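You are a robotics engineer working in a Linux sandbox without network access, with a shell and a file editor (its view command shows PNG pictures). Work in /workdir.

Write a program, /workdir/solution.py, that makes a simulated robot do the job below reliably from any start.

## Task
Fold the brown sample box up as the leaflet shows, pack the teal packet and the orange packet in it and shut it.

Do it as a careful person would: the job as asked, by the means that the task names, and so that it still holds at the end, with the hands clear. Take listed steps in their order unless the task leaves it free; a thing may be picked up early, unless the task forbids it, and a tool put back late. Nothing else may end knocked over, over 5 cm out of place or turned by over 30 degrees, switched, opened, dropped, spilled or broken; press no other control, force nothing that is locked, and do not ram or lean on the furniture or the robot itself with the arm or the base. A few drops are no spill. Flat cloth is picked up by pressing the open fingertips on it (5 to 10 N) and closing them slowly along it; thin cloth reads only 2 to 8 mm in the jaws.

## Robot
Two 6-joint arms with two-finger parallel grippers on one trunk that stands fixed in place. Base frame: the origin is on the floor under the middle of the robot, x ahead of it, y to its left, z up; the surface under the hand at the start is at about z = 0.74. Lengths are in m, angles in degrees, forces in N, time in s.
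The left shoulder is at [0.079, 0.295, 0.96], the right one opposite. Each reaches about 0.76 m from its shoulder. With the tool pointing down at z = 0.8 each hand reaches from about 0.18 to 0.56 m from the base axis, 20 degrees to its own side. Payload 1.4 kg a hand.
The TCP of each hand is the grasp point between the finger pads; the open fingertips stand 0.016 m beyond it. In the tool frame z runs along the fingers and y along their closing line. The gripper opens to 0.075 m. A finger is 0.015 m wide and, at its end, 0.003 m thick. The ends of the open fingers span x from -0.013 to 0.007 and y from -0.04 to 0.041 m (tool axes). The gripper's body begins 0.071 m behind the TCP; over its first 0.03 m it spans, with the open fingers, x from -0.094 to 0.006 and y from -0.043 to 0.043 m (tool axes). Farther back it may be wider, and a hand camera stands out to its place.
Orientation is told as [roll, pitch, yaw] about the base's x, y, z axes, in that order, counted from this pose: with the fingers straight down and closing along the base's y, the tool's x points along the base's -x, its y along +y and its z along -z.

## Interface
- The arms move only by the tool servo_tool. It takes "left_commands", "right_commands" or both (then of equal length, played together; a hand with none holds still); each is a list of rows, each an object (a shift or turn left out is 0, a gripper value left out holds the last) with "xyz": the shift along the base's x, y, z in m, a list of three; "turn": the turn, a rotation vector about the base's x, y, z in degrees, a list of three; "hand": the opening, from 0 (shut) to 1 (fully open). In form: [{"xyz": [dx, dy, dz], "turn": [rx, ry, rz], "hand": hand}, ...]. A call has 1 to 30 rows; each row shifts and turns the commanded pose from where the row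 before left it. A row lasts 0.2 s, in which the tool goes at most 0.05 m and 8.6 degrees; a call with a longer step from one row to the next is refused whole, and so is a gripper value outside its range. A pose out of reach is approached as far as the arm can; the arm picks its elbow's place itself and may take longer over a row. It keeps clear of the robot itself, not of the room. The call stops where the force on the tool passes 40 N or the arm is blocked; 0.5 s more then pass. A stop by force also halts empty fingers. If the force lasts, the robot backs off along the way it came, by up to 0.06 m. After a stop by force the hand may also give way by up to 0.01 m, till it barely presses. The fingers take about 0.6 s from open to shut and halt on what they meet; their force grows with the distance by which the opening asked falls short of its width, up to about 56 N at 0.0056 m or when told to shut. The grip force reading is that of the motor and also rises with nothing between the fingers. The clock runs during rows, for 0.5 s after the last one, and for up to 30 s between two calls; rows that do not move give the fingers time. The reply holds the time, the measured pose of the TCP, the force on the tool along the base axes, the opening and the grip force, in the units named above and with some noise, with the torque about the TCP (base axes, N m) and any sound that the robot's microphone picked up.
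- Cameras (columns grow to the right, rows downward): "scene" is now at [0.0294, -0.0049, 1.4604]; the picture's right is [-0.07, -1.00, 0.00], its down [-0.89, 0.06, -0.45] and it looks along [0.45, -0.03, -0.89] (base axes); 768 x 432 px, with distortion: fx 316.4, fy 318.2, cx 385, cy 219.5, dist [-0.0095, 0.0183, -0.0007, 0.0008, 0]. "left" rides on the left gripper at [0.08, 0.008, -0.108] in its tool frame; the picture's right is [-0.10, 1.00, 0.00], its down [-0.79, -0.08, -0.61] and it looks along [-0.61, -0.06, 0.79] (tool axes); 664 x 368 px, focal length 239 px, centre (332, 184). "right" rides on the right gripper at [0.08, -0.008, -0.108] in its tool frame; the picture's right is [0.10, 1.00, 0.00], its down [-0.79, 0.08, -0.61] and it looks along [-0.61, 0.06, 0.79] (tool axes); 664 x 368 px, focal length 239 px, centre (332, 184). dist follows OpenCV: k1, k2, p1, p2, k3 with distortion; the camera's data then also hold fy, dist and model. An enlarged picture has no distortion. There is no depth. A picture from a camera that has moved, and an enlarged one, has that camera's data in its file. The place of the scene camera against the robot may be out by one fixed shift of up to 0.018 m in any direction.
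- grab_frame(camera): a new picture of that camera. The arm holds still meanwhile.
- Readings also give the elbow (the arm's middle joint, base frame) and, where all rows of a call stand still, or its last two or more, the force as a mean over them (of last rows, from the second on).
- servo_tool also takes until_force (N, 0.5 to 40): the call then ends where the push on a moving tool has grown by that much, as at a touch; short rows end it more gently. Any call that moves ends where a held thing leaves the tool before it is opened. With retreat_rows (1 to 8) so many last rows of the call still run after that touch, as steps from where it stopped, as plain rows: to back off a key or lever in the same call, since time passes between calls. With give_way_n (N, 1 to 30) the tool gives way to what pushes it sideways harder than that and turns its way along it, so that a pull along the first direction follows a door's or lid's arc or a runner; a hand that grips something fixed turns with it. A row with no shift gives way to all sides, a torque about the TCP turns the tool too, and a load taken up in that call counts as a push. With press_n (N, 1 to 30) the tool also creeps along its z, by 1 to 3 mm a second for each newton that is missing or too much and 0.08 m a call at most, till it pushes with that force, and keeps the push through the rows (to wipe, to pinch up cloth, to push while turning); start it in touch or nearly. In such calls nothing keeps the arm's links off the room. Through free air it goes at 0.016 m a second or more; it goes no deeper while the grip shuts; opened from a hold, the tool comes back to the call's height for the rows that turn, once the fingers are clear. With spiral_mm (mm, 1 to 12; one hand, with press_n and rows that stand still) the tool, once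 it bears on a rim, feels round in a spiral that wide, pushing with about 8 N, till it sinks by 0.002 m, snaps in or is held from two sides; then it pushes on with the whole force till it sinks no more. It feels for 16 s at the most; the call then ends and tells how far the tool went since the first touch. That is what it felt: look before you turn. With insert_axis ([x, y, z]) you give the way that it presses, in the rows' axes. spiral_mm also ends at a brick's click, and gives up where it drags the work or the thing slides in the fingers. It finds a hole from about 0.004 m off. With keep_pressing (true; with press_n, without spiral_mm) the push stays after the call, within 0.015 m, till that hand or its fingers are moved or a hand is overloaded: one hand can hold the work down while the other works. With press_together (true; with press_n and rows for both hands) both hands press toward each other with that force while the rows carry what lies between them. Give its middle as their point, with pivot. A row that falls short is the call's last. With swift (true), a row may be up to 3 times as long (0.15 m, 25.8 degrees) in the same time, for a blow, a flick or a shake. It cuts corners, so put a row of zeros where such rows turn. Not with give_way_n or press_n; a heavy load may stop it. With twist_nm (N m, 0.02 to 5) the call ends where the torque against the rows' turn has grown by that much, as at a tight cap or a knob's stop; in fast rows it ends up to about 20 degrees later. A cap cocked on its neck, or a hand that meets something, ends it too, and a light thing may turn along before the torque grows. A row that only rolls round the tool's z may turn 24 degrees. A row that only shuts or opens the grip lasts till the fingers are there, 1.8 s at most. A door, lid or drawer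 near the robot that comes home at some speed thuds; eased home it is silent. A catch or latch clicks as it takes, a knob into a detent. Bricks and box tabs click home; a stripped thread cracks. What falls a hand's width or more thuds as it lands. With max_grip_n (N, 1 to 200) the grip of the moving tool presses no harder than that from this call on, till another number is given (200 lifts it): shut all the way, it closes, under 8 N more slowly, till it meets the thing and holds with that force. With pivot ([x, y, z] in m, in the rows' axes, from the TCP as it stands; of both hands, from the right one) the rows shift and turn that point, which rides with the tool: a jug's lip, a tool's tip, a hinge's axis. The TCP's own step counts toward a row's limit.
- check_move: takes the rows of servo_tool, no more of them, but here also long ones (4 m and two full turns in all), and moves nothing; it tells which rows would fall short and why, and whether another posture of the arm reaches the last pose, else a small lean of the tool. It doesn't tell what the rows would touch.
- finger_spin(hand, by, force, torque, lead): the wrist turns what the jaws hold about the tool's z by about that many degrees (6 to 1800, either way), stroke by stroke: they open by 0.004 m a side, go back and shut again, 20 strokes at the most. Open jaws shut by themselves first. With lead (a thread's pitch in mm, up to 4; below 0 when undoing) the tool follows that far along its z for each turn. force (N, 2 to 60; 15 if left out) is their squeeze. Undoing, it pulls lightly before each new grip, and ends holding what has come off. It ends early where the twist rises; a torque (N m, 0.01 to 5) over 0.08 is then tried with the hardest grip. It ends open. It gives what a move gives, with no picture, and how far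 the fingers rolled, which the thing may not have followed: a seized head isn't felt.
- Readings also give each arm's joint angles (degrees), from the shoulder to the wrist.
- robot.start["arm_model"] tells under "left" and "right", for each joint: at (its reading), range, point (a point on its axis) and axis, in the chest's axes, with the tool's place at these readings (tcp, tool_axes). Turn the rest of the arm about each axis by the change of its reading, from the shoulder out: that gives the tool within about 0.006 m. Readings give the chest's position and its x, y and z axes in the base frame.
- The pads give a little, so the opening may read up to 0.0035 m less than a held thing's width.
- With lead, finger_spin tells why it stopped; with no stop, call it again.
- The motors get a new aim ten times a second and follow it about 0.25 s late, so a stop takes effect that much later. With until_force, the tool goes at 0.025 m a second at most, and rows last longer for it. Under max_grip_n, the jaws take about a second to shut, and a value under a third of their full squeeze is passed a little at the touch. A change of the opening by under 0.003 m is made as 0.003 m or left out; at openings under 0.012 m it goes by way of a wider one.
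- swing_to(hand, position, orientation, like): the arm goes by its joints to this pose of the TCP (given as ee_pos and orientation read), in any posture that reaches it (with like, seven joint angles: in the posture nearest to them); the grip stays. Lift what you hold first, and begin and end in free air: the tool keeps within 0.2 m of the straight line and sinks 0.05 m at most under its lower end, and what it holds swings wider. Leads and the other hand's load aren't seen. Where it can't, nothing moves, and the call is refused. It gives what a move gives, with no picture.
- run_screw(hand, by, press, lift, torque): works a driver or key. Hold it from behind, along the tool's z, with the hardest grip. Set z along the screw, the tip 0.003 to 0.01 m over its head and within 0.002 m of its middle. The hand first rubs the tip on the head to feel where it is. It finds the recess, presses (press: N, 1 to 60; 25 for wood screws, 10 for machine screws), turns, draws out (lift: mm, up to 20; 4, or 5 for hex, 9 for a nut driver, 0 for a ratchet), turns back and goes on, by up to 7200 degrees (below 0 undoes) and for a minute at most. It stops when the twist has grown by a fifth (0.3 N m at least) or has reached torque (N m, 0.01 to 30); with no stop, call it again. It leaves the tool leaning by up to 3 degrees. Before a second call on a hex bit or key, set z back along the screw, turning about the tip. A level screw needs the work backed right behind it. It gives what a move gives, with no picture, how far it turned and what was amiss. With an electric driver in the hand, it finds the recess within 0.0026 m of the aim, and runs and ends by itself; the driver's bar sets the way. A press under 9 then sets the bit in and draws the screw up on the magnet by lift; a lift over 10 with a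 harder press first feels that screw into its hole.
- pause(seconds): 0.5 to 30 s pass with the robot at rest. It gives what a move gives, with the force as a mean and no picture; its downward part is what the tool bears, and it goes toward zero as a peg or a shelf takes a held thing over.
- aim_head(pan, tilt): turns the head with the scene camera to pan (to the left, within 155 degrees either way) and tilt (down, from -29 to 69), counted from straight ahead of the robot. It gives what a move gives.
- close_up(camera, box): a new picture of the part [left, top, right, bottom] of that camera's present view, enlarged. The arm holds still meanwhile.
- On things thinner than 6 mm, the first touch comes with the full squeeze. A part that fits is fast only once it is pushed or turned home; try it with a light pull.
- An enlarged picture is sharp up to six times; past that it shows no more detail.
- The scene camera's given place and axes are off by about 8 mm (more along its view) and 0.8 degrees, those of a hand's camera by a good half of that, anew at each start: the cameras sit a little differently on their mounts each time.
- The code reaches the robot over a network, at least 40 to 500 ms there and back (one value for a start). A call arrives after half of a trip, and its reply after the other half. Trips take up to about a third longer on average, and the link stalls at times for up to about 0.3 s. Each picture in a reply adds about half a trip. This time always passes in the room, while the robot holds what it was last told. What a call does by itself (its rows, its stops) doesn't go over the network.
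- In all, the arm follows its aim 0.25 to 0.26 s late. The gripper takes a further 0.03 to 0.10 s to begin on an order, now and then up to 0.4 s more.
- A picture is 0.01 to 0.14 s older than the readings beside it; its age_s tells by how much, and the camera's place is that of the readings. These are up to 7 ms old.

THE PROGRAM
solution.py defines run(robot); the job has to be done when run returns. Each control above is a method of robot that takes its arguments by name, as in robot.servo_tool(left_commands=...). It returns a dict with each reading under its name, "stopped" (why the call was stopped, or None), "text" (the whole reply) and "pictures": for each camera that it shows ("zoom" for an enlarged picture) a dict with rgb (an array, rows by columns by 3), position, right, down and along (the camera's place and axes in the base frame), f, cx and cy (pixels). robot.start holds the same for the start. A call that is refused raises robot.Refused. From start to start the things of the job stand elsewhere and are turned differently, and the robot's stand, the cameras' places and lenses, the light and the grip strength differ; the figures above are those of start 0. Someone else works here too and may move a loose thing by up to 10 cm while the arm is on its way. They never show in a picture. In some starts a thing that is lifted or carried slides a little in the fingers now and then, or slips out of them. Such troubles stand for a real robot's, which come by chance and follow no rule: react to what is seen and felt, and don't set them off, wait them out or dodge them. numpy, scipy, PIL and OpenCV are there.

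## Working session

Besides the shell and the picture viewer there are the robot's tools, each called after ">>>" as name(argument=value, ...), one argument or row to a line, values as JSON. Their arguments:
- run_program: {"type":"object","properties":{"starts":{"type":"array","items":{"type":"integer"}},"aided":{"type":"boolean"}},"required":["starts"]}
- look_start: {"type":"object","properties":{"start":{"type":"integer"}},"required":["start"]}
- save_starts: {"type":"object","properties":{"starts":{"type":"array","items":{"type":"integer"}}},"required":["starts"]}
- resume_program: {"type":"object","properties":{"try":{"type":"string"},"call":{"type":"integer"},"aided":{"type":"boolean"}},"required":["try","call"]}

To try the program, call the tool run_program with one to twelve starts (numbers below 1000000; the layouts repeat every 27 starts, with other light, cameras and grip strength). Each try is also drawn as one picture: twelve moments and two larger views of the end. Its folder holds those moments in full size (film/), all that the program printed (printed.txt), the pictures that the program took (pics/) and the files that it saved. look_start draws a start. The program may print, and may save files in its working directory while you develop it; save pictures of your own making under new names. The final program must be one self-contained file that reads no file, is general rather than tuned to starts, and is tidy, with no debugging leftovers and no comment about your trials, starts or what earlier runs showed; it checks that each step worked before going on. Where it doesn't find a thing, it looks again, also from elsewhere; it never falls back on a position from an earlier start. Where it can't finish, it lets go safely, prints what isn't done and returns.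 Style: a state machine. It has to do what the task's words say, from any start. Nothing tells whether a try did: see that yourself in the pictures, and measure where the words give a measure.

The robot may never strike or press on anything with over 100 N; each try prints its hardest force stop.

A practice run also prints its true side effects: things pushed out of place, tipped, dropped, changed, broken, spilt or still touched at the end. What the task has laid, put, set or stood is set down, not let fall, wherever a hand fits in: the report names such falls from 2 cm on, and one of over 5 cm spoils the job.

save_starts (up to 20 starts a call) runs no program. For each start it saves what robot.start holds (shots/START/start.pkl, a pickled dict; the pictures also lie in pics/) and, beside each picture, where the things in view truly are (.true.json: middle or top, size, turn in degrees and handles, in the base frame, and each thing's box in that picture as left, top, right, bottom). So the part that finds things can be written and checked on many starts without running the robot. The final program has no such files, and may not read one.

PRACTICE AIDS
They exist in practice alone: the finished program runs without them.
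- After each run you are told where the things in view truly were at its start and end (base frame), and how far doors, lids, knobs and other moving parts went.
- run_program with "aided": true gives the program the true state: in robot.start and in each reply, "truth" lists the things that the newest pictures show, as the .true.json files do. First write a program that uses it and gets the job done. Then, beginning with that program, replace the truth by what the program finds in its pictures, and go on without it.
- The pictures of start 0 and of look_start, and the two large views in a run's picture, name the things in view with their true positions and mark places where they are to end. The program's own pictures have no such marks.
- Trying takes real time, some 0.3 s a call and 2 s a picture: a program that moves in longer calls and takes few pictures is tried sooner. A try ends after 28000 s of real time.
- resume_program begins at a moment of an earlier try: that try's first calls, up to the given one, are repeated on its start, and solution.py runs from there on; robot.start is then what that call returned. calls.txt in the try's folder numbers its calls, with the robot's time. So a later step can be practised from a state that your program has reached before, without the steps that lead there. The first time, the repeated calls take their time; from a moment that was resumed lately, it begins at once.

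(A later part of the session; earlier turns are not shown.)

```bash
cd /workdir && cat src/f_rig.py
```

```text
# ---------------------------------------------------------------- keeping clear

TRUNK = np.array([[x, y, z] for x in (-0.1, 0.145) for y in (-0.36, 0.36) for z in (0.86, 0.9)])
TRUNK_FRONT = 0.165
ROOMY = 0.02
ELBOW_ROOM = 0.012
NOTHING = np.zeros((0, 3))


class Obstacles:
    """The table, the robot's trunk, a cloud of points on the things and one on the other arm."""

    def __init__(self, corner, points=NOTHING, rival=NOTHING):
        self.corner, self.points, self.rival = corner, points, rival

    def plus(self, *clouds):
        return Obstacles(self.corner, np.vstack([self.points, *clouds]), self.rival)

    def beside(self, arm, postures, opening):
        """With that arm in each of these postures."""
        bodies = [body for joints in postures for body in arm.bodies(joints, opening)]
        return Obstacles(self.corner, self.points, np.vstack([self.rival, *bodies]))

    def above_table(self, points):
        return np.max([points[:, 2] - TABLE, self.corner[0] - points[:, 0], self.corner[1] - points[:, 1]], axis=0)

    def gaps(self, arm, joints, opening):
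        """How far the fingers, and the rest of the arm, keep clear."""
        pose, links = arm.pose_of(joints), arm.links(joints)
        skin = hand_skin(pose, opening)
        fixed = np.minimum(self.above_table(skin), skin[:, 0] - TRUNK_FRONT)
        count = 2 * len(FINGER_SKIN)
        beyond = np.minimum(self.above_table(links), (links - TRUNK[-1])[:, ::2].max(1)) - LINK_RADII
        found = [(fixed[:count].min(), min(fixed[count:].min(), beyond.min()))]
        for points, room in ((self.points, 0.0), (self.rival, ELBOW_ROOM)):
            fingers, body = hand_gaps(pose, opening, points)
            found.append((fingers - room, min(body, (cdist(points, links) - LINK_RADII).min(initial=1.0)) - room))
        return np.min(found, axis=0)

    def gap(self, arm, joints, opening):
        return min(self.gaps(arm, joints, opening))


def route(arm, goal, obstacles, opening):
    """A path of joints from where the arm is to the goal that keeps clear of the obstacles."""
    ends = [(arm.pose_of(q), obstacles.gap(arm, q, opening)) for q in (arm.wanted, goal)]
    rng = np.random.default_rng(0)

    def clear(joints, care):
        pose = arm.pose_of(joints)
        needed = min(care * ROOMY, *(gap - 2 * MM + care * 0.15 * max(0.0, pose.apart(end)[0] - 0.01) for end, gap in ends))
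        return obstacles.gap(arm, joints, opening) > needed

    def above(pose, joints, daring):
        lifted = arm.joints_for(pose.back(rng.uniform(0, 0.08)) + UP * rng.uniform(0, 0.14)
                                + rng.normal(0, 0.08 * daring, 3))
        if spare(lifted) < 2:
            lifted = joints - [0, rng.uniform(4, 25), 0, 0, 0, 0]
        return bounded(lifted + rng.normal(0, 8 * daring, 6))

    found = []
    for attempt in range(1500):
        stations = [arm.wanted, goal]
        if attempt:
            stations[1:1] = [above(pose, q, min(1.0, attempt / 200)) for (pose, _), q in zip(ends, stations)]
        if attempt > 30 and attempt % 2:
            stations.insert(2, bounded((stations[1] + stations[2]) / 2 + rng.normal([0, -20, 0, 0, 0, 0], 15)))
        path = np.vstack([steps(a, b, 1.5)[1:] for a, b in zip(stations, stations[1:])])
        if all(clear(q, np.interp(attempt, [400, 1200], [1.0, 0.4])) for q in rng.permutation(path)):
            found.append(path)
        if found and (not attempt or attempt > 400 or len(found) == 3):
            break
    if not found:
        raise Trouble(f"no free way for the {arm.name} arm")
    return min(found, key=len)


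# ---------------------------------------------------------------- driving the robot

STILL = {"xyz": [0, 0, 0], "turn": [0, 0, 0]}
GREATEST_LEAD = 0.11


class Rig:
    """The robot with its two arms and three cameras, in true coordinates."""

    def __init__(self, robot):
        self.robot = robot
        self.left, self.right = self.arms = Arm("left", robot.start), Arm("right", robot.start)
        self.head_mount = Pose()
        self.greys = {}
        self.clicks = 0

    def other(self, arm):
        return self.left if arm is self.right else self.right

    def call(self, name, **arguments):
        try:
            reply = getattr(self.robot, name)(**arguments)
        except self.robot.Refused as refusal:
            raise Trouble(f"{name} was refused: {refusal}") from None
        if "left_ee_pos" in reply:
            for arm in self.arms:
                arm.take(reply)
        self.clicks += sum(line.count("click") for line in reply["text"].splitlines() if line.startswith("heard"))
        return reply

    def play(self, rows, **options):
        """Run each arm's rows together."""
        patience = 10
        while any(rows.values()):
            count = min(30, max(map(len, rows.values())))
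            reply = self.call("servo_tool", **options,
                              **{arm.name + "_commands": (own + [STILL] * count)[:count] for arm, own in rows.items()})
            if reply["stopped"]:
                rows = self.after_stop(rows, reply["stopped"], patience)
            elif "out of reach" in reply["text"]:
                rows = self.after_shortfall(rows, reply["text"], patience)
            else:
                rows = {arm: own[count:] for arm, own in rows.items()}
                continue
            patience -= 1

    def after_stop(self, rows, why, patience):
        """The rows that go on, if all that happened is that card which was only being pushed left the fingers."""
        left = re.search(r"row (\d+) \((\w+) hand\): the held thing left", why)
        if left and patience and not getattr(self, left[2]).holds:
            return {arm: arm.rows_back(rows.get(arm, [])[int(left[1]) - 1:]) for arm in self.arms}
        for arm in self.arms:
            if arm in rows:
                arm.forget_aim()
            else:
                self.call("servo_tool", **{arm.name + "_commands": arm.rows_back([])})
        raise Trouble(f"a move was cut short ({why})")

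    def after_shortfall(self, rows, text, patience):
        """The rows that go on, if a row was only just out of reach."""
        shorts = re.findall(r"(left|right) hand out of reach.*?row (\d+).*?short by ([\d.]+) m and ([\d.]+) degrees", text)
        done = min((int(row) for _, row, _, _ in shorts), default=30)
        rows, slight = {arm: own[done:] for arm, own in rows.items()}, bool(shorts and patience)
        for name, _, distance, angle in shorts:
            arm = getattr(self, name)
            arm.fall_short(rows.get(arm, []), float(distance), float(angle))
            slight &= float(distance) < 0.012 and float(angle) < 6
        if slight:
            return rows
        for arm, rest in rows.items():
            arm.aim, arm.wanted = arm.aim_before(rest), arm.joints
        raise Trouble("a move led out of reach")

    def drive(self, paths, pace=1.0, openings=None):
        """Lead each arm along its path of joints, all ending together; pace 1 is about 0.15 m a second."""
        paths = {arm: np.vstack([arm.wanted, path]) for arm, path in paths.items()}
        lengths = {}
        for arm, path in paths.items():
            poses = [arm.pose_of(q) for q in path]
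            strides = np.array([a.apart(b) for a, b in zip(poses, poses[1:])]) / [0.03, 6.0]
            strides = np.maximum(strides.max(1), np.abs(np.diff(path, axis=0)).max(1) / 7)
            lengths[arm] = np.cumsum([0, *(strides + 1e-6)])
        count = math.ceil(max(length[-1] for length in lengths.values()) / pace)
        rows = {}
        for arm, path in paths.items():
            marks = np.linspace(0, lengths[arm][-1], count + 1)[1:]
            stations = np.column_stack([np.interp(marks, lengths[arm], joint) for joint in path.T])
            rows[arm] = [row for q in stations for row in arm.rows_to(q)]
            if openings and openings.get(arm, arm.opening) != arm.opening:
                widths = steps(arm.opening, openings[arm], 6 * MM)
                for row, width in zip(np.linspace(0, len(rows[arm]) - 1, len(widths)).astype(int), widths):
                    rows[arm][row]["hand"] = width / WIDE
                arm.opening = openings[arm]
        self.play(rows)

    def follow(self, arm, poses, pace=0.5):
        """Lead the tool in straight lines through the poses."""
        self.drive({arm: arm.path_through(poses)}, pace)

    def together(self, keys, pace=0.25):
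        """Lead each tool straight to its pose and opening."""
        self.drive({arm: arm.path_through([pose]) for arm, (pose, _) in keys.items()}, pace,
                   {arm: opening for arm, (_, opening) in keys.items()})

    def settle(self, arm, within=1.0 * MM):
        """Take out what the arm, in free air, has fallen short of its goal."""
        before = np.inf
        for tolerance in [within] * 4 + [within + 2 * MM] * 4:
            distance, angle = arm.pose.apart(arm.goal)
            miss = max(distance, angle / 700)
            if miss < tolerance:
                break
            arm.learn_lag(free=miss < 0.8 * before)
            before = miss
            self.play({arm: arm.rows_to(arm.wanted)})

    def insist(self, arm, poses, ways=np.eye(3), most=0.03, within=2.5 * MM, lead=np.zeros(3)):
        """Get through the poses against what resists in these directions; returns the lead that the aim then has."""
        ways = np.array(ways)
        for pose in poses:
            for _ in range(4):
                self.drive({arm: arm.path_through([pose + lead], most + 0.015)}, 0.3)
                short, before = ways @ (pose.p - arm.pose.p) @ ways, lead
                lead = capped(lead + capped(1.2 * short, 0.012), most)
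                if np.linalg.norm(short) < within or np.linalg.norm(lead - before) < 2 * MM:
                    break
        return before

    def bear_down(self, arm, force):
        """Press straight down with fingertips that touch, aiming each joint ahead by what it gives under that force."""
        turns, give = arm.yielding(arm.joints)
        self.drive({arm: [bounded(arm.joints - min(force, GREATEST_LEAD / give) * turns)]}, 0.15)

    def grip(self, arm, opening, **options):
        arm.opening, arm.holds = opening, False
        self.play({arm: [{**STILL, "hand": opening / WIDE}, STILL]}, **options)

    def hold(self, arm, force, width, tolerance):
        """Shut the fingers; tells whether they now hold something of that width."""
        self.grip(arm, 0.0, max_grip_n=force)
        arm.holds = abs(arm.width - width) < tolerance
        return arm.holds

    def squeeze(self, arm, opening, force):
        """Close the fingers on something that gives, till they have come to rest."""
        self.grip(arm, opening, max_grip_n=force)
        for _ in range(6):
            before = arm.width
            self.wait(1)
            if before - arm.width < 0.3 * MM:
                break

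    def wait(self, seconds):
        for part in np.diff(steps(0, seconds, 30)):
            self.call("pause", seconds=float(part))

    def swing(self, arm, joints):
        pose = arm.chain(joints)[3]
        orientation = Rotation.from_matrix(pose.R @ np.diag([-1.0, 1.0, -1.0])).as_euler("xyz", degrees=True)
        self.call("swing_to", hand=arm.name, position=pose.p.tolist(), orientation=orientation.tolist())
        arm.aim, arm.wanted, arm.way = pose, joints, np.zeros(6)

    def view(self, camera, box=None):
        """A new picture with its camera put in its true place."""
        if box is None:
            picture = self.call("grab_frame", camera=camera)["pictures"][camera]
        else:
            picture = self.call("close_up", camera=camera, box=[int(v) for v in box])["pictures"]["zoom"]
        view = View(picture, self.greys.get(camera, (0.0, 0.05)))
        self.greys.setdefault(camera, view.grey)
        view.arm = next((arm for arm in self.arms if arm.name == camera), None)
        view.given = view.arm.read.inverse() @ view.camera if view.arm else view.camera
        view.joints = view.arm.joints if view.arm else None
        view.place(self.camera_of(view))
        if view.arm:
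            view.play = view.arm.play_of(view.position)
        own = len(FINGER) * 2 + 1
        view.hide_behind([TRUNK] + [body for arm in self.arms
                                    for body in arm.bodies(arm.joints, arm.width)[:own if arm is view.arm else None]])
        return view

    def camera_of(self, view):
        if view.arm is None:
            return view.given @ self.head_mount
        return view.arm.pose_of(view.joints) @ view.given @ view.arm.mount


class Calibration:
    """Finds the errors of the joints' readings and of the cameras' mounts from views of the blank lying still."""

    ARM_DOUBT = [1.0, 2.0, 2.0, 3.0, 3.0, 3.0] + [0.004] * 3 + [0.01] * 3
    DOUBT = np.array(2 * ARM_DOUBT + [0.009] * 3 + [0.012] * 3 + [0.05, 0.05, 10.0])
    SLACK = np.diag([0.7 * MM] * 3 + [0.003] * 3) ** 2

    def __init__(self, rig, carton):
        self.rig, self.first, self.carton = rig, carton, carton
        self.state = np.zeros(len(self.DOUBT))
        self.sightings = {}
        self.put(self.state)

    def put(self, state):
        values = state * self.DOUBT
        for arm, own in zip(self.rig.arms, (values[:12], values[12:24])):
            arm.errors, arm.mount = own[:6], Pose(own[6:9], twist(own[9:]))
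        self.rig.head_mount = Pose(values[24:27], twist(values[27:30]))
        return Pose(self.first.pose.p + [*values[30:32], 0], turn(UP, values[32]) @ self.first.pose.R)

    def misfit(self, state):
        blank, misses = self.put(state), []
        for view, (camera, seen, weight) in self.sightings.items():
            expected = camera @ self.rig.camera_of(view).inverse() @ blank
            miss = weight @ np.concatenate([expected.p - seen.p, cv2.Rodrigues(expected.R @ seen.R.T)[0][:, 0]])
            misses.append(miss / (1 + miss @ miss / 40) ** 0.35)
        return np.concatenate([state, *misses])

    def sight(self, view, reaches):
        """Fit the blank in one view; tells whether it was found there."""
        view.place(self.rig.camera_of(view))
        fit = max((Fit(self.carton, [view], {"shift": 0.02, "turn": 5}, r) for r in (reaches, (4, 3, 2, 1.5, 1.5))),
                  key=lambda fit: fit.match)
        self.sightings.pop(view, None)
        if fit.match > 0.2 and fit.count > 25:
            weight = np.linalg.cholesky(np.linalg.inv(fit.covariance[:6, :6] + self.SLACK)).T
            self.sightings[view] = view.camera, fit.carton.pose, weight
        return view in self.sightings

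    def solve(self):
        self.state = least_squares(self.misfit, self.state, method="lm", xtol=1e-4, ftol=1e-5).x
        self.carton = Carton(self.put(self.state))
```

```bash
cd /workdir && cat src/g_plan.py
```

```text
# ---------------------------------------------------------------- choosing grips

PINCHED = 3 * MM
AJAR = 34 * MM
RUN_UP = 0.045
HOVER = 12
FEASIBLE = 0.15


class Pinch:
    """The fingers on both faces of a panel, with their tips out (mm) from its crease and along it from its middle.

    They point at the crease but for the lean (degrees); flip tells which way round the hand is.
    """

    def __init__(self, arm, name, out, along, lean, flip):
        panel = PANELS[name]
        self.arm, self.name, self.choice = arm, name, (out, int(along), int(lean), flip)
        pointing = panel.axis * math.sin(math.radians(lean)) - panel.outward * math.cos(math.radians(lean))
        self.local = tips_at(panel.pivot + (panel.outward * out + panel.axis * along) * MM, axes(pointing, flip * UP))

    def on(self, carton):
        return carton.frames[self.name] @ self.local

    def entry(self, standing, first):
        """The pose for the first carton, shifted so that the panel, as it stands, lies midway between the fingers."""
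        pose = self.on(first)
        return pose + pose.R[:, 1] * (pose.R[:, 1] @ (self.on(standing).p - pose.p))

    def sweep(self, standing, plan):
        """The joints by which the arm takes this pinch and leads the carton through the plan."""
        poses = [self.entry(standing, plan[0]).back(RUN_UP)] + [self.on(carton) for carton in through(plan, 25)]
        return [joints for joints in map(self.arm.joints_for, poses) if joints is not None]

    def clear_of(self, carton):
        """The points of the carton that these fingers must not touch."""
        flat = [n for n in carried_by(self.name) if n == self.name or abs(carton.angles[n]) < 12]
        return carton.dots([n for n in NAMES if n not in flat])


def pinches(arm, name, outs, alongs, leans):
    return [Pinch(arm, name, *choice) for choice in itertools.product(outs, alongs, leans, (1, -1))]


class Stroke:
    """A way for the fingertips over a thing.

    Each key holds their x, y and z (mm) in its frame, their tilt about its x (degrees) and their opening (mm).
    """

    def __init__(self, arm, keys, R):
        self.arm, self.keys, self.R = arm, keys, R

    def on(self, frame):
        return [(frame @ tips_at(np.array([x, y, z]) * MM, turn(ACROSS, tilt) @ self.R), opening * MM)
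                for x, y, z, tilt, opening in self.keys]

    def sweep(self, frame):
        return [self.arm.joints_for(pose) for pose, _ in self.on(frame)[::1 + len(self.keys) // 8]]

    def rate(self, frame, obstacles, floor=0.0):
        return ease(self.arm, [(pose, opening, obstacles) for pose, opening in self.on(frame)], floor)


class Press(Stroke):
    """A stroke that ends in a hard push straight down, for which the arm has to be stiff."""

    def rate(self, frame, obstacles, floor=0.0):
        score = super().rate(frame, obstacles, floor)
        if score > floor:
            score = min(score, (9 - self.arm.yielding(self.sweep(frame)[-1])[1] / MM) / 4)
        return score


def strokes(arms, keys, leans=(0, -15, 15, -30, 30)):
    """The stroke with the fingers closing along the thing's y, by either hand, either way round and leaning sideways."""
    return [Stroke(arm, keys, turn(ALONG, lean) @ axes(-UP, flip * ALONG))
            for lean in leans for arm in arms for flip in (1, -1)]


def downward(leans):
    """Tool axes all round that lean so many degrees from straight down."""
    return [turn(toward(way), lean) @ axes(-UP, toward(spin))
            for lean in leans for way in range(0, 360 if lean else 1, 45) for spin in range(0, 360, 45)]


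def pins(arms, spots, leans=(0, 15, 28)):
    """The ways down onto one of the spots (mm) with shut fingers, and up again."""
    return [Stroke(arm, [(x, y, z + HOVER, 0, 0), (x, y, z + 30, 0, 0)], R)
            for R in downward(leans) for arm in arms for x, y, z in spots]


def ease(arm, stages, floor=-9.0):
    """How safely (1 or more is ample, 0 is at a limit) the arm passes stages of pose, opening and obstacles.

    The rating is given up once it falls under the floor.
    """
    score, path = 2.0, []
    for pose, _, _ in stages:
        path.append(arm.joints_for(pose))
        score = min(score, spare(path[-1]) / 8)
        if score <= floor:
            return score
    for joints, (_, opening, obstacles) in zip(path, stages):
        fingers, body = obstacles.gaps(arm, joints, opening)
        score = min(score, (fingers - HALF) / 0.004, (body - HALF) / 0.012, arm.trust(joints))
        if score <= floor:
            break
    return score


def easiest(options, rate, enough=1.2):
    """The first option rated as enough, or else the best one, with its rating."""
    best, top = None, -1.0
    for option in options:
        score = rate(option, top)
        if score > top:
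            best, top = option, score
            if top >= enough:
                break
    return best, top


def feasible(rated, purpose):
    """The option, provided that its rating will do."""
    option, score = rated
    if score < FEASIBLE:
        raise Trouble(f"there is no way to {purpose}")
    return option


def best_pinch(options, cartons, obstacles, standing=None, enough=1.2):
    """The easiest pinch that leads the carton through these states, after being taken on the standing one."""
    cartons = through(cartons, 9)
    checked = [*cartons[-1:0:-3], cartons[0]]
    during = [obstacles.plus(options[0].clear_of(carton)) for carton in checked]
    before = standing and obstacles.plus(standing.dots())
    released = cartons[-1].bent({options[0].name: min(cartons[-1].angles[options[0].name], 100)})

    def rate(pinch, floor):
        score = min(2.0, 0.5 + spare(pinch.arm.joints_for(pinch.on(released).back(RUN_UP))) / 8)
        for carton in checked + cartons:
            score = min(score, spare(pinch.arm.joints_for(pinch.on(carton))) / 8)
            if score <= floor:
                return score
        stages = [(pinch.on(carton), PINCHED, rest) for carton, rest in zip(checked, during)]
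        if standing:
            entry = pinch.entry(standing, cartons[0])
            stages += [(entry.back(way), AJAR, before) for way in (0, RUN_UP / 2, RUN_UP)]
        return min(score, ease(pinch.arm, stages, floor))

    return easiest(options, rate, enough)


def best_stroke(options, frame, obstacles, enough=1.2):
    return easiest(options, lambda stroke, floor: stroke.rate(frame, obstacles, floor), enough)


def best_helper(helps, arm, postures, opening, frame, around):
    """The easiest stroke for the other hand while this arm is in these postures."""
    return best_stroke([stroke for stroke in helps if stroke.arm is not arm], frame, around.beside(arm, postures, opening))


def best_team(leads, helps, frame, around, spared=(NOTHING, NOTHING), also=lambda lead: 2.0):
    """The easiest two strokes for the two hands at once, each clear of its own points, and their rating."""
    helpers = {}

    def rate(stroke, floor):
        score = stroke.rate(frame, around.plus(spared[0]), floor)
        if score > max(floor, 0.0):
            helpers[stroke], room = best_helper(helps, stroke.arm, stroke.sweep(frame), stroke.keys[0][4] * MM,
                                                frame, around.plus(spared[1]))
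            score = min(score, room)
        return min(score, also(stroke)) if score > max(floor, 0.0) else score

    lead, score = easiest(leads, rate, 0.9)
    return (lead, helpers.get(lead)), score
```

```bash
cd /workdir && cat src/h_work.py
```

```text
# ---------------------------------------------------------------- skills

CAMERA_IN_TOOL = np.array([0.08, 0.0, -0.108])
SIGHT_IN_TOOL = unit([-0.3, 0.0, 0.95])
PARKED = {side: np.array([45.0 * side, 10, 95, 74, 0, 5 * side]) for side in (1, -1)}
LEAN_ON = 8 * MM
PRESS_ON = 14 * MM
BEAR_DOWN = 26 * MM
GENTLY = 0.12
SLIP = 1.1
RECOGNISED = 0.27
TABLE_TOP = [[x, y, TABLE] for x in (0.22, 0.75) for y in (-0.15, 0.42)]
LID_PARTS = carried_by("back")
SPRUNG_OPEN, SHUT = {"back": 46, "lid": 39, "flap": 56}, {"back": 88, "lid": 88, "flap": 90}
SQUARE_FIRST = [0, -15, 15, -30, 30, -45, 45]
KEPT_SHARE = [0, 15, 60], [0.5, 0.565, 0.6]


class Bench:
    """What is known of the table and the things on it, and the skills that work with them."""

    def __init__(self, robot):
        self.rig = Rig(robot)
        self.left, self.right = self.rig.arms
        self.rng = np.random.default_rng(0)
        self.carton = None
        self.corner = (0.0, -1.0)
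        self.things = np.zeros((0, 3))
        self.packets = {}
        self.packed = {}
        self.held = {}
        self.load = None
        self.unsure = {}
        self.overview = None

    @property
    def locked(self):
        """Whether both tabs of the front wall have been heard to click home."""
        return self.rig.clicks >= 2

    def surroundings(self, arm=None, but=None):
        """All but the carton and the packet named; the other arm counts if this one is given."""
        clouds = [pose(PACKET_DOTS) for colour, pose in self.packets.items() if colour != but]
        found = Obstacles(self.corner, self.things).plus(*clouds)
        other = self.rig.other(arm)
        return found.beside(other, [other.joints], other.width) if arm else found

    def obstacles(self, arm):
        return self.surroundings(arm).plus(self.carton.dots())

    def travel(self, arm, goal, opening=None, obstacles=None):
        """Go through free air to a pose or to joints."""
        arm.drifted(np.zeros(6))
        joints = arm.joints_for(goal) if isinstance(goal, Pose) else goal
        if spare(joints) < 0:
            raise Trouble(f"the {arm.name} arm cannot reach there")
        opening = arm.opening if opening is None else opening
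        path = route(arm, joints, obstacles or self.obstacles(arm), max(opening, arm.opening))
        self.rig.drive({arm: path}, openings={arm: opening})

    def park(self, arm):
        self.travel(arm, PARKED[arm.side], WIDE)

    def reset_aims(self):
        """Bring the raised arms to their parking places by the robot's own move, after which its aims are known."""
        for arm in self.rig.arms:
            self.rig.swing(arm, PARKED[arm.side])

    def lookouts(self, arm, target, obstacles, gap, count, far=0.27):
        """Joints from which the hand's camera has the target in plain sight."""
        found = []
        for _ in range(200 * count):
            R = axes(turn(toward(self.rng.uniform(0, 360)), self.rng.uniform(0, 60)) @ -UP,
                     toward(self.rng.uniform(0, 360)))
            joints = arm.joints_for(Pose(target - R @ (SIGHT_IN_TOOL * self.rng.uniform(0.18, far) + CAMERA_IN_TOOL), R))
            if spare(joints) > 6 and (R @ SIGHT_IN_TOOL)[2] < -0.55 and obstacles.gap(arm, joints, WIDE) > gap:
                found.append(joints)
                if len(found) == count:
                    break
        return found

    def stand_by(self, arm):
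        """Take the hand to its own side of the carton, where its camera looks at it."""
        middle = self.carton.at(0, 0, 25)
        options = self.lookouts(arm, middle, self.obstacles(arm), 0.03, 60, far=0.33)

        def cost(joints):
            beside = (arm.side * (hand_skin(arm.pose_of(joints), WIDE) - middle)[:, 1]).min()
            return 3000 * max(0.0, 0.12 - beside) + np.abs(joints - arm.wanted).max()

        if options:
            self.travel(arm, min(options, key=cost), WIDE)
        else:
            self.park(arm)

    def close_view(self, points):
        """An enlarged picture of these points from the scene camera."""
        pixels = self.overview.project(points)[0]
        middle, size = (pixels.max(0) + pixels.min(0)) / 2, self.overview.size
        half = min(max(((np.ptp(pixels, axis=0) + 30) / size).max(), 0.2), 1.0) * size / 2
        middle = np.clip(middle, half, size - half)
        return self.rig.view("scene", [*(middle - half), *(middle + half)])

    def look(self, **doubt):
        """Measure the carton anew, and with it how far the hands are off and where nearby packets lie."""
        views = [self.close_view(self.carton.corners())] + [self.rig.view(arm.name) for arm in self.rig.arms]
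        fit = self.measure(views, doubt)
        if fit.match < RECOGNISED:
            raise Trouble("the carton does not look as it should")
        self.carton, self.unsure = fit.carton, {}
        for arm, drift in zip(self.rig.arms, fit.drifts[1:]):
            arm.drifted(drift)
        self.packets = {colour: find_packet(views[0], colour) or pose for colour, pose in self.packets.items()}

    def measure(self, views, doubt):
        """The best fit of the carton, which may have tipped onto its back wall or off it unless it is held."""
        if any(self.held.values()) and self.carton.tilt > 5:
            return measured(self.carton, views, {"shift": 0.012, "turn": 5, **doubt})
        creeping = {name: 1.2 for name in (("back", "lid") if self.locked else SIDES) if self.carton.angles[name] > 20}
        guesses = [self.carton] if self.held else self.postures()
        return max((measured(guess, views, {**creeping, **doubt} if guess.tilt < 5 else {**doubt, "back": 0})
                    for guess in guesses), key=lambda fit: fit.evidence)

    def postures(self):
        """The ways in which the carton can rest by itself."""
        if self.carton.angles["back"] > 70:
            return [self.carton.laid().bent(angles) for angles in (SHUT if self.carton.gape > 16 else {}, SPRUNG_OPEN)]
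        return [self.carton.resting(tipped) for tipped in {False, self.carton.angles["back"] > 20}]

    def confirm(self, **doubt):
        """A last look from close by; returns the small motion by which the carton lies off where it was thought."""
        expected = self.carton
        self.look(**doubt)
        distance, angle = self.carton.pose.apart(expected.pose)
        if distance > 0.025 or angle > 12:
            raise Trouble("the carton has moved")
        return self.carton.laid().pose @ expected.laid().pose.inverse()

    def search(self, near):
        """Views in which to seek a thing that was last known there: from the head, then from the hands."""
        for arm in self.rig.arms:
            self.park(arm)
        yield self.close_view([near + 0.17 * toward(way) for way in range(0, 360, 90)])
        yield self.close_view(TABLE_TOP)
        for spot in [near, self.carton.at(0, 0), *(self.carton.at(*170 * toward(way)) for way in range(0, 360, 60))]:
            for arm in self.rig.arms:
                for joints in self.lookouts(arm, spot, self.obstacles(arm), 0.03, 1, far=0.35):
                    self.travel(arm, joints)
                    yield self.rig.view(arm.name)
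                    self.park(arm)

    def make_way(self, arm, postures, swept=NOTHING):
        """Take the other hand, if it is idle, out of the way of these postures and of what they move."""
        other = self.rig.other(arm)
        zones = (Obstacles(self.corner).beside(arm, postures, AJAR), 0.05), (Obstacles(self.corner, swept), ROOMY)
        if other not in self.held and any(zone.gap(other, other.joints, other.width) < room for zone, room in zones):
            self.park(other)

    def take(self, pinch, plan):
        """Close the fingers on the panel, after a last look; returns the plan fitted to where the carton lies."""
        arm = pinch.arm
        self.make_way(arm, pinch.sweep(self.carton, plan), np.vstack([carton.dots() for carton in through(plan, 15)]))
        self.travel(arm, pinch.entry(self.carton, plan[0]).back(RUN_UP), AJAR)
        motion = self.confirm(**{pinch.name: 3})
        plan = [carton.moved(motion) for carton in plan]
        pose = pinch.entry(self.carton, plan[0])
        if min(spare(arm.joints_for(pose.back(way))) for way in (0, RUN_UP)) < -0.5:
            raise Trouble(f"the {pinch.name} has moved out of reach")
        self.rig.follow(arm, [pose.back(RUN_UP)])
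        self.rig.settle(arm, 2 * MM)
        self.rig.follow(arm, [pose])
        self.rig.settle(arm)
        self.held[arm] = pinch
        if not self.rig.hold(arm, 200, PINCHED, 2 * MM):
            self.unsure = {pinch.name: 30}
            raise Trouble(f"the {arm.name} fingers did not close on the {pinch.name}")
        self.carton = plan[0]
        return plan

    def grasp(self, options, plan):
        """Take the pinch, out of these, that best leads the carton through the plan."""
        rated = best_pinch(options, plan, self.surroundings(), self.carton)
        return self.take(feasible(rated, f"pinch the {options[0].name}"), plan)

    def lead(self, arm, *cartons, press=LEAN_ON, pace=0.6):
        """Bring the carton by the pinched panel through these states, leaning on the table."""
        states = through([self.carton, *cartons], 8)
        poses = [self.held[arm].on(carton) + -press * UP for carton in states]
        try:
            self.rig.follow(arm, poses, pace)
        except Trouble:
            self.carton = states[np.argmin([np.dot(pose.apart(arm.pose), [500, 1]) for pose in poses])]
            raise
        self.carton = states[-1]

    def let_go(self, *arms, opening=AJAR):
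        for arm in arms:
            if arm in self.held:
                if self.held.pop(arm):
                    self.rig.grip(arm, opening)
                self.withdraw(arm, -arm.goal.R[:, 2] * RUN_UP)

    def withdraw(self, arm, shift):
        """Move the tool that way from where it is, bending aside where the arm does not reach."""
        here = Pose(arm.pose.p, arm.goal.R)
        ends = [Pose(here.p + shift + aside * 0.4 * np.linalg.norm(shift) * way, turn(way, aside * angle) @ here.R)
                for aside in (0, 0.5, 1) for angle in (0, 15) for way in BALL if way @ shift > -MM]
        end, _ = easiest(ends, lambda pose, _: spare(arm.joints_for(pose)), 3.0)
        self.rig.follow(arm, [end or here])

    def overbend(self, arm, plan, most, dwell, press=LEAN_ON):
        """Hold the pinched panel well past its place, as far as there is room, so that it springs back to there."""
        pinch, last = self.held[arm], plan[-1]
        for angle in np.arange(last.angles[pinch.name], most + 1, 2):
            if best_pinch([pinch], [plan[-1], last.bent({pinch.name: angle})], self.surroundings(arm))[1] < 0.05:
                break
            last = last.bent({pinch.name: angle})
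        self.unsure = {pinch.name: 40}
        self.lead(arm, *plan[1:], last, press=press)
        if dwell:
            self.rig.wait(dwell)
        rest = last.angles[pinch.name] * np.interp(dwell, *KEPT_SHARE)
        self.lead(arm, last.bent({pinch.name: rest + 11}), press=press)
        self.lead(arm, self.carton.laid(), press=0)
        self.let_go(arm)
        self.carton = self.carton.bent({pinch.name: rest})
        self.stand_by(arm)
        self.look(**{pinch.name: 8})

    def wall_pinches(self, arm, name):
        """Pinches on a side wall that keep above the packets, and above the table where the wall leans far out."""
        out = 29 if self.packed or self.carton.angles[name] < 45 else 23
        return pinches(arm, name, [out], [0, -25, 25], SQUARE_FIRST)

    def carry(self, goal, suits=lambda carton: False):
        """Bring the carton by a side wall to that place, or to one that suits, with as many grips as it takes."""
        walls = [self.wall_pinches(arm, name) for arm in (self.right, self.left) for name in SIDES
                 if self.carton.angles[name] > 30]
        for _ in range(6):
            ways = [(options, between(self.carton, Carton(goal.pose, self.carton.angles), share))
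                    for share in (1.0, 0.7, 0.4, 0.2) for options in walls]
            way, score = easiest(ways, lambda way, _: best_pinch(*way, self.surroundings(), self.carton, 0.6)[1], 0.6)
            if score < FEASIBLE:
                spots = [(x, y, 19.5 if self.packed else 1.5) for x in (0, -30, 30) for y in (0, -25, 25)]
                self.drag(self.rig.arms, spots, capped((goal.pose.p - self.carton.pose.p) * [1, 1, 0], 0.07))
            else:
                arm = way[0][0].arm
                self.lead(arm, *self.grasp(*way)[1:], press=2 * MM)
                self.let_go(arm)
                self.look()
            distance, angle = self.carton.pose.apart(goal.pose)
            if distance < 0.025 and angle < 8 or suits(self.carton):
                return
        raise Trouble("the carton could not be brought into place")

    def best_place(self, rate, yaws):
        """The nearest place on the table where the carton is rated well even if it lies a little askew."""
        rest = cKDTree(self.surroundings().points)

        def rating(place, floor):
            score = (place.dots().mean(0)[:2] - self.corner - 0.02).min() / 0.02
            if score > floor:
                swept = np.vstack([carton.dots()[::3] for carton in between(self.carton, place, size=15)[1:]])
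                score = min(score, rest.query(swept, distance_upper_bound=0.05)[0].min() / 0.02)
            for askew in (-3, 3):
                if score > max(floor, 0.0):
                    score = min(score, rate(place.moved(Pose.about(place.pose.p, UP, askew))))
            return score

        yaws = [yaw for yaw in yaws if abs(yaw + 140 - wrap(self.carton.yaw + 140)) < 172]
        stations = itertools.product((0.38, 0.42, 0.46), self.corner[1] + steps(0.08, 0.28, 0.041), yaws)
        places = sorted((Carton.lying(*place, self.carton.angles) for place in stations),
                        key=lambda place: np.dot(place.pose.apart(self.carton.pose), [500, 1]))
        return easiest(places, rating, 0.8)

    def arrange(self, rate, yaws=range(-210, -59, 15)):
        """Bring the carton to where the next step is rated well enough; tells whether it lies so now."""
        for wanted in (0.65, 0.4, FEASIBLE):
            here = rate(self.carton)
            if here >= wanted:
                return True
            place, score = self.best_place(rate, yaws)
            if score > max(here + 0.1, FEASIBLE):
                self.carry(place, lambda carton: rate(carton) >= wanted)
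        return rate(self.carton) >= FEASIBLE

    def prepare(self, ways, **where):
        """Arrange the carton for one of the ways, each some pinches and what gives their plan, and take hold.

        Returns the arm and the plan.
        """
        def best(carton):
            return easiest(ways, lambda way, _: best_pinch(way[0], way[1](carton), self.surroundings(), carton, 0.9)[1], 0.9)

        self.arrange(lambda carton: best(carton)[1], **where)
        options, plan_for = feasible(best(self.carton), f"pinch the {ways[0][0][0].name}")
        return options[0].arm, self.grasp(options, plan_for(self.carton))

    def team_up(self, team, **where):
        """Arrange the carton for the two strokes that team picks on it, and return them."""
        self.arrange(lambda carton: team(carton)[1], **where)
        return feasible(team(self.carton), "bring both hands to the carton")

    def begin(self, stroke, frame, swept=NOTHING):
        """Bring the hand to the start of a stroke."""
        self.make_way(stroke.arm, stroke.sweep(frame), swept)
        self.travel(stroke.arm, *stroke.on(frame)[0])
        self.held[stroke.arm] = None

    def pin(self, stroke, frame, press=PRESS_ON):
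        """From the start of a pin's stroke, press on the thing."""
        arm, (pose, _) = stroke.arm, stroke.on(frame)[0]
        self.rig.follow(arm, [pose])
        self.rig.settle(arm, 2 * MM)
        self.rig.follow(arm, [pose + -(HOVER * MM + press) * UP], GENTLY)

    def slide(self, arms, frame, spots, shift, around, own=NOTHING, press=PRESS_ON):
        """Push a thing, with its own points, along the table under the fingertips of an arm, which is returned."""
        ends = [(frame + way, around.plus(own + way)) for way in (0 * shift, shift)]
        rated = easiest(pins(arms, spots, (0, 15, 28, 42, 55)), lambda pin, floor: min(pin.rate(*end, floor) for end in ends))
        stroke = feasible(rated, "slide a thing that has to be moved")
        self.begin(stroke, frame, np.vstack([own + part * shift for part in (0.5, 1)]))
        self.pin(stroke, frame, press)
        self.rig.follow(stroke.arm, [stroke.arm.goal + SLIP * shift], 0.3)
        self.let_go(stroke.arm)
        return stroke.arm

    def drag(self, arms, spots, shift):
        """Slide the carton under fingertips on one of these spots (mm) of its base."""
        before = self.carton
        arm = self.slide(arms, before.pose, spots, shift, self.surroundings(), before.dots())
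        self.carton = before.moved(Pose(0.85 * shift))
        self.stand_by(arm)
        self.look()
```

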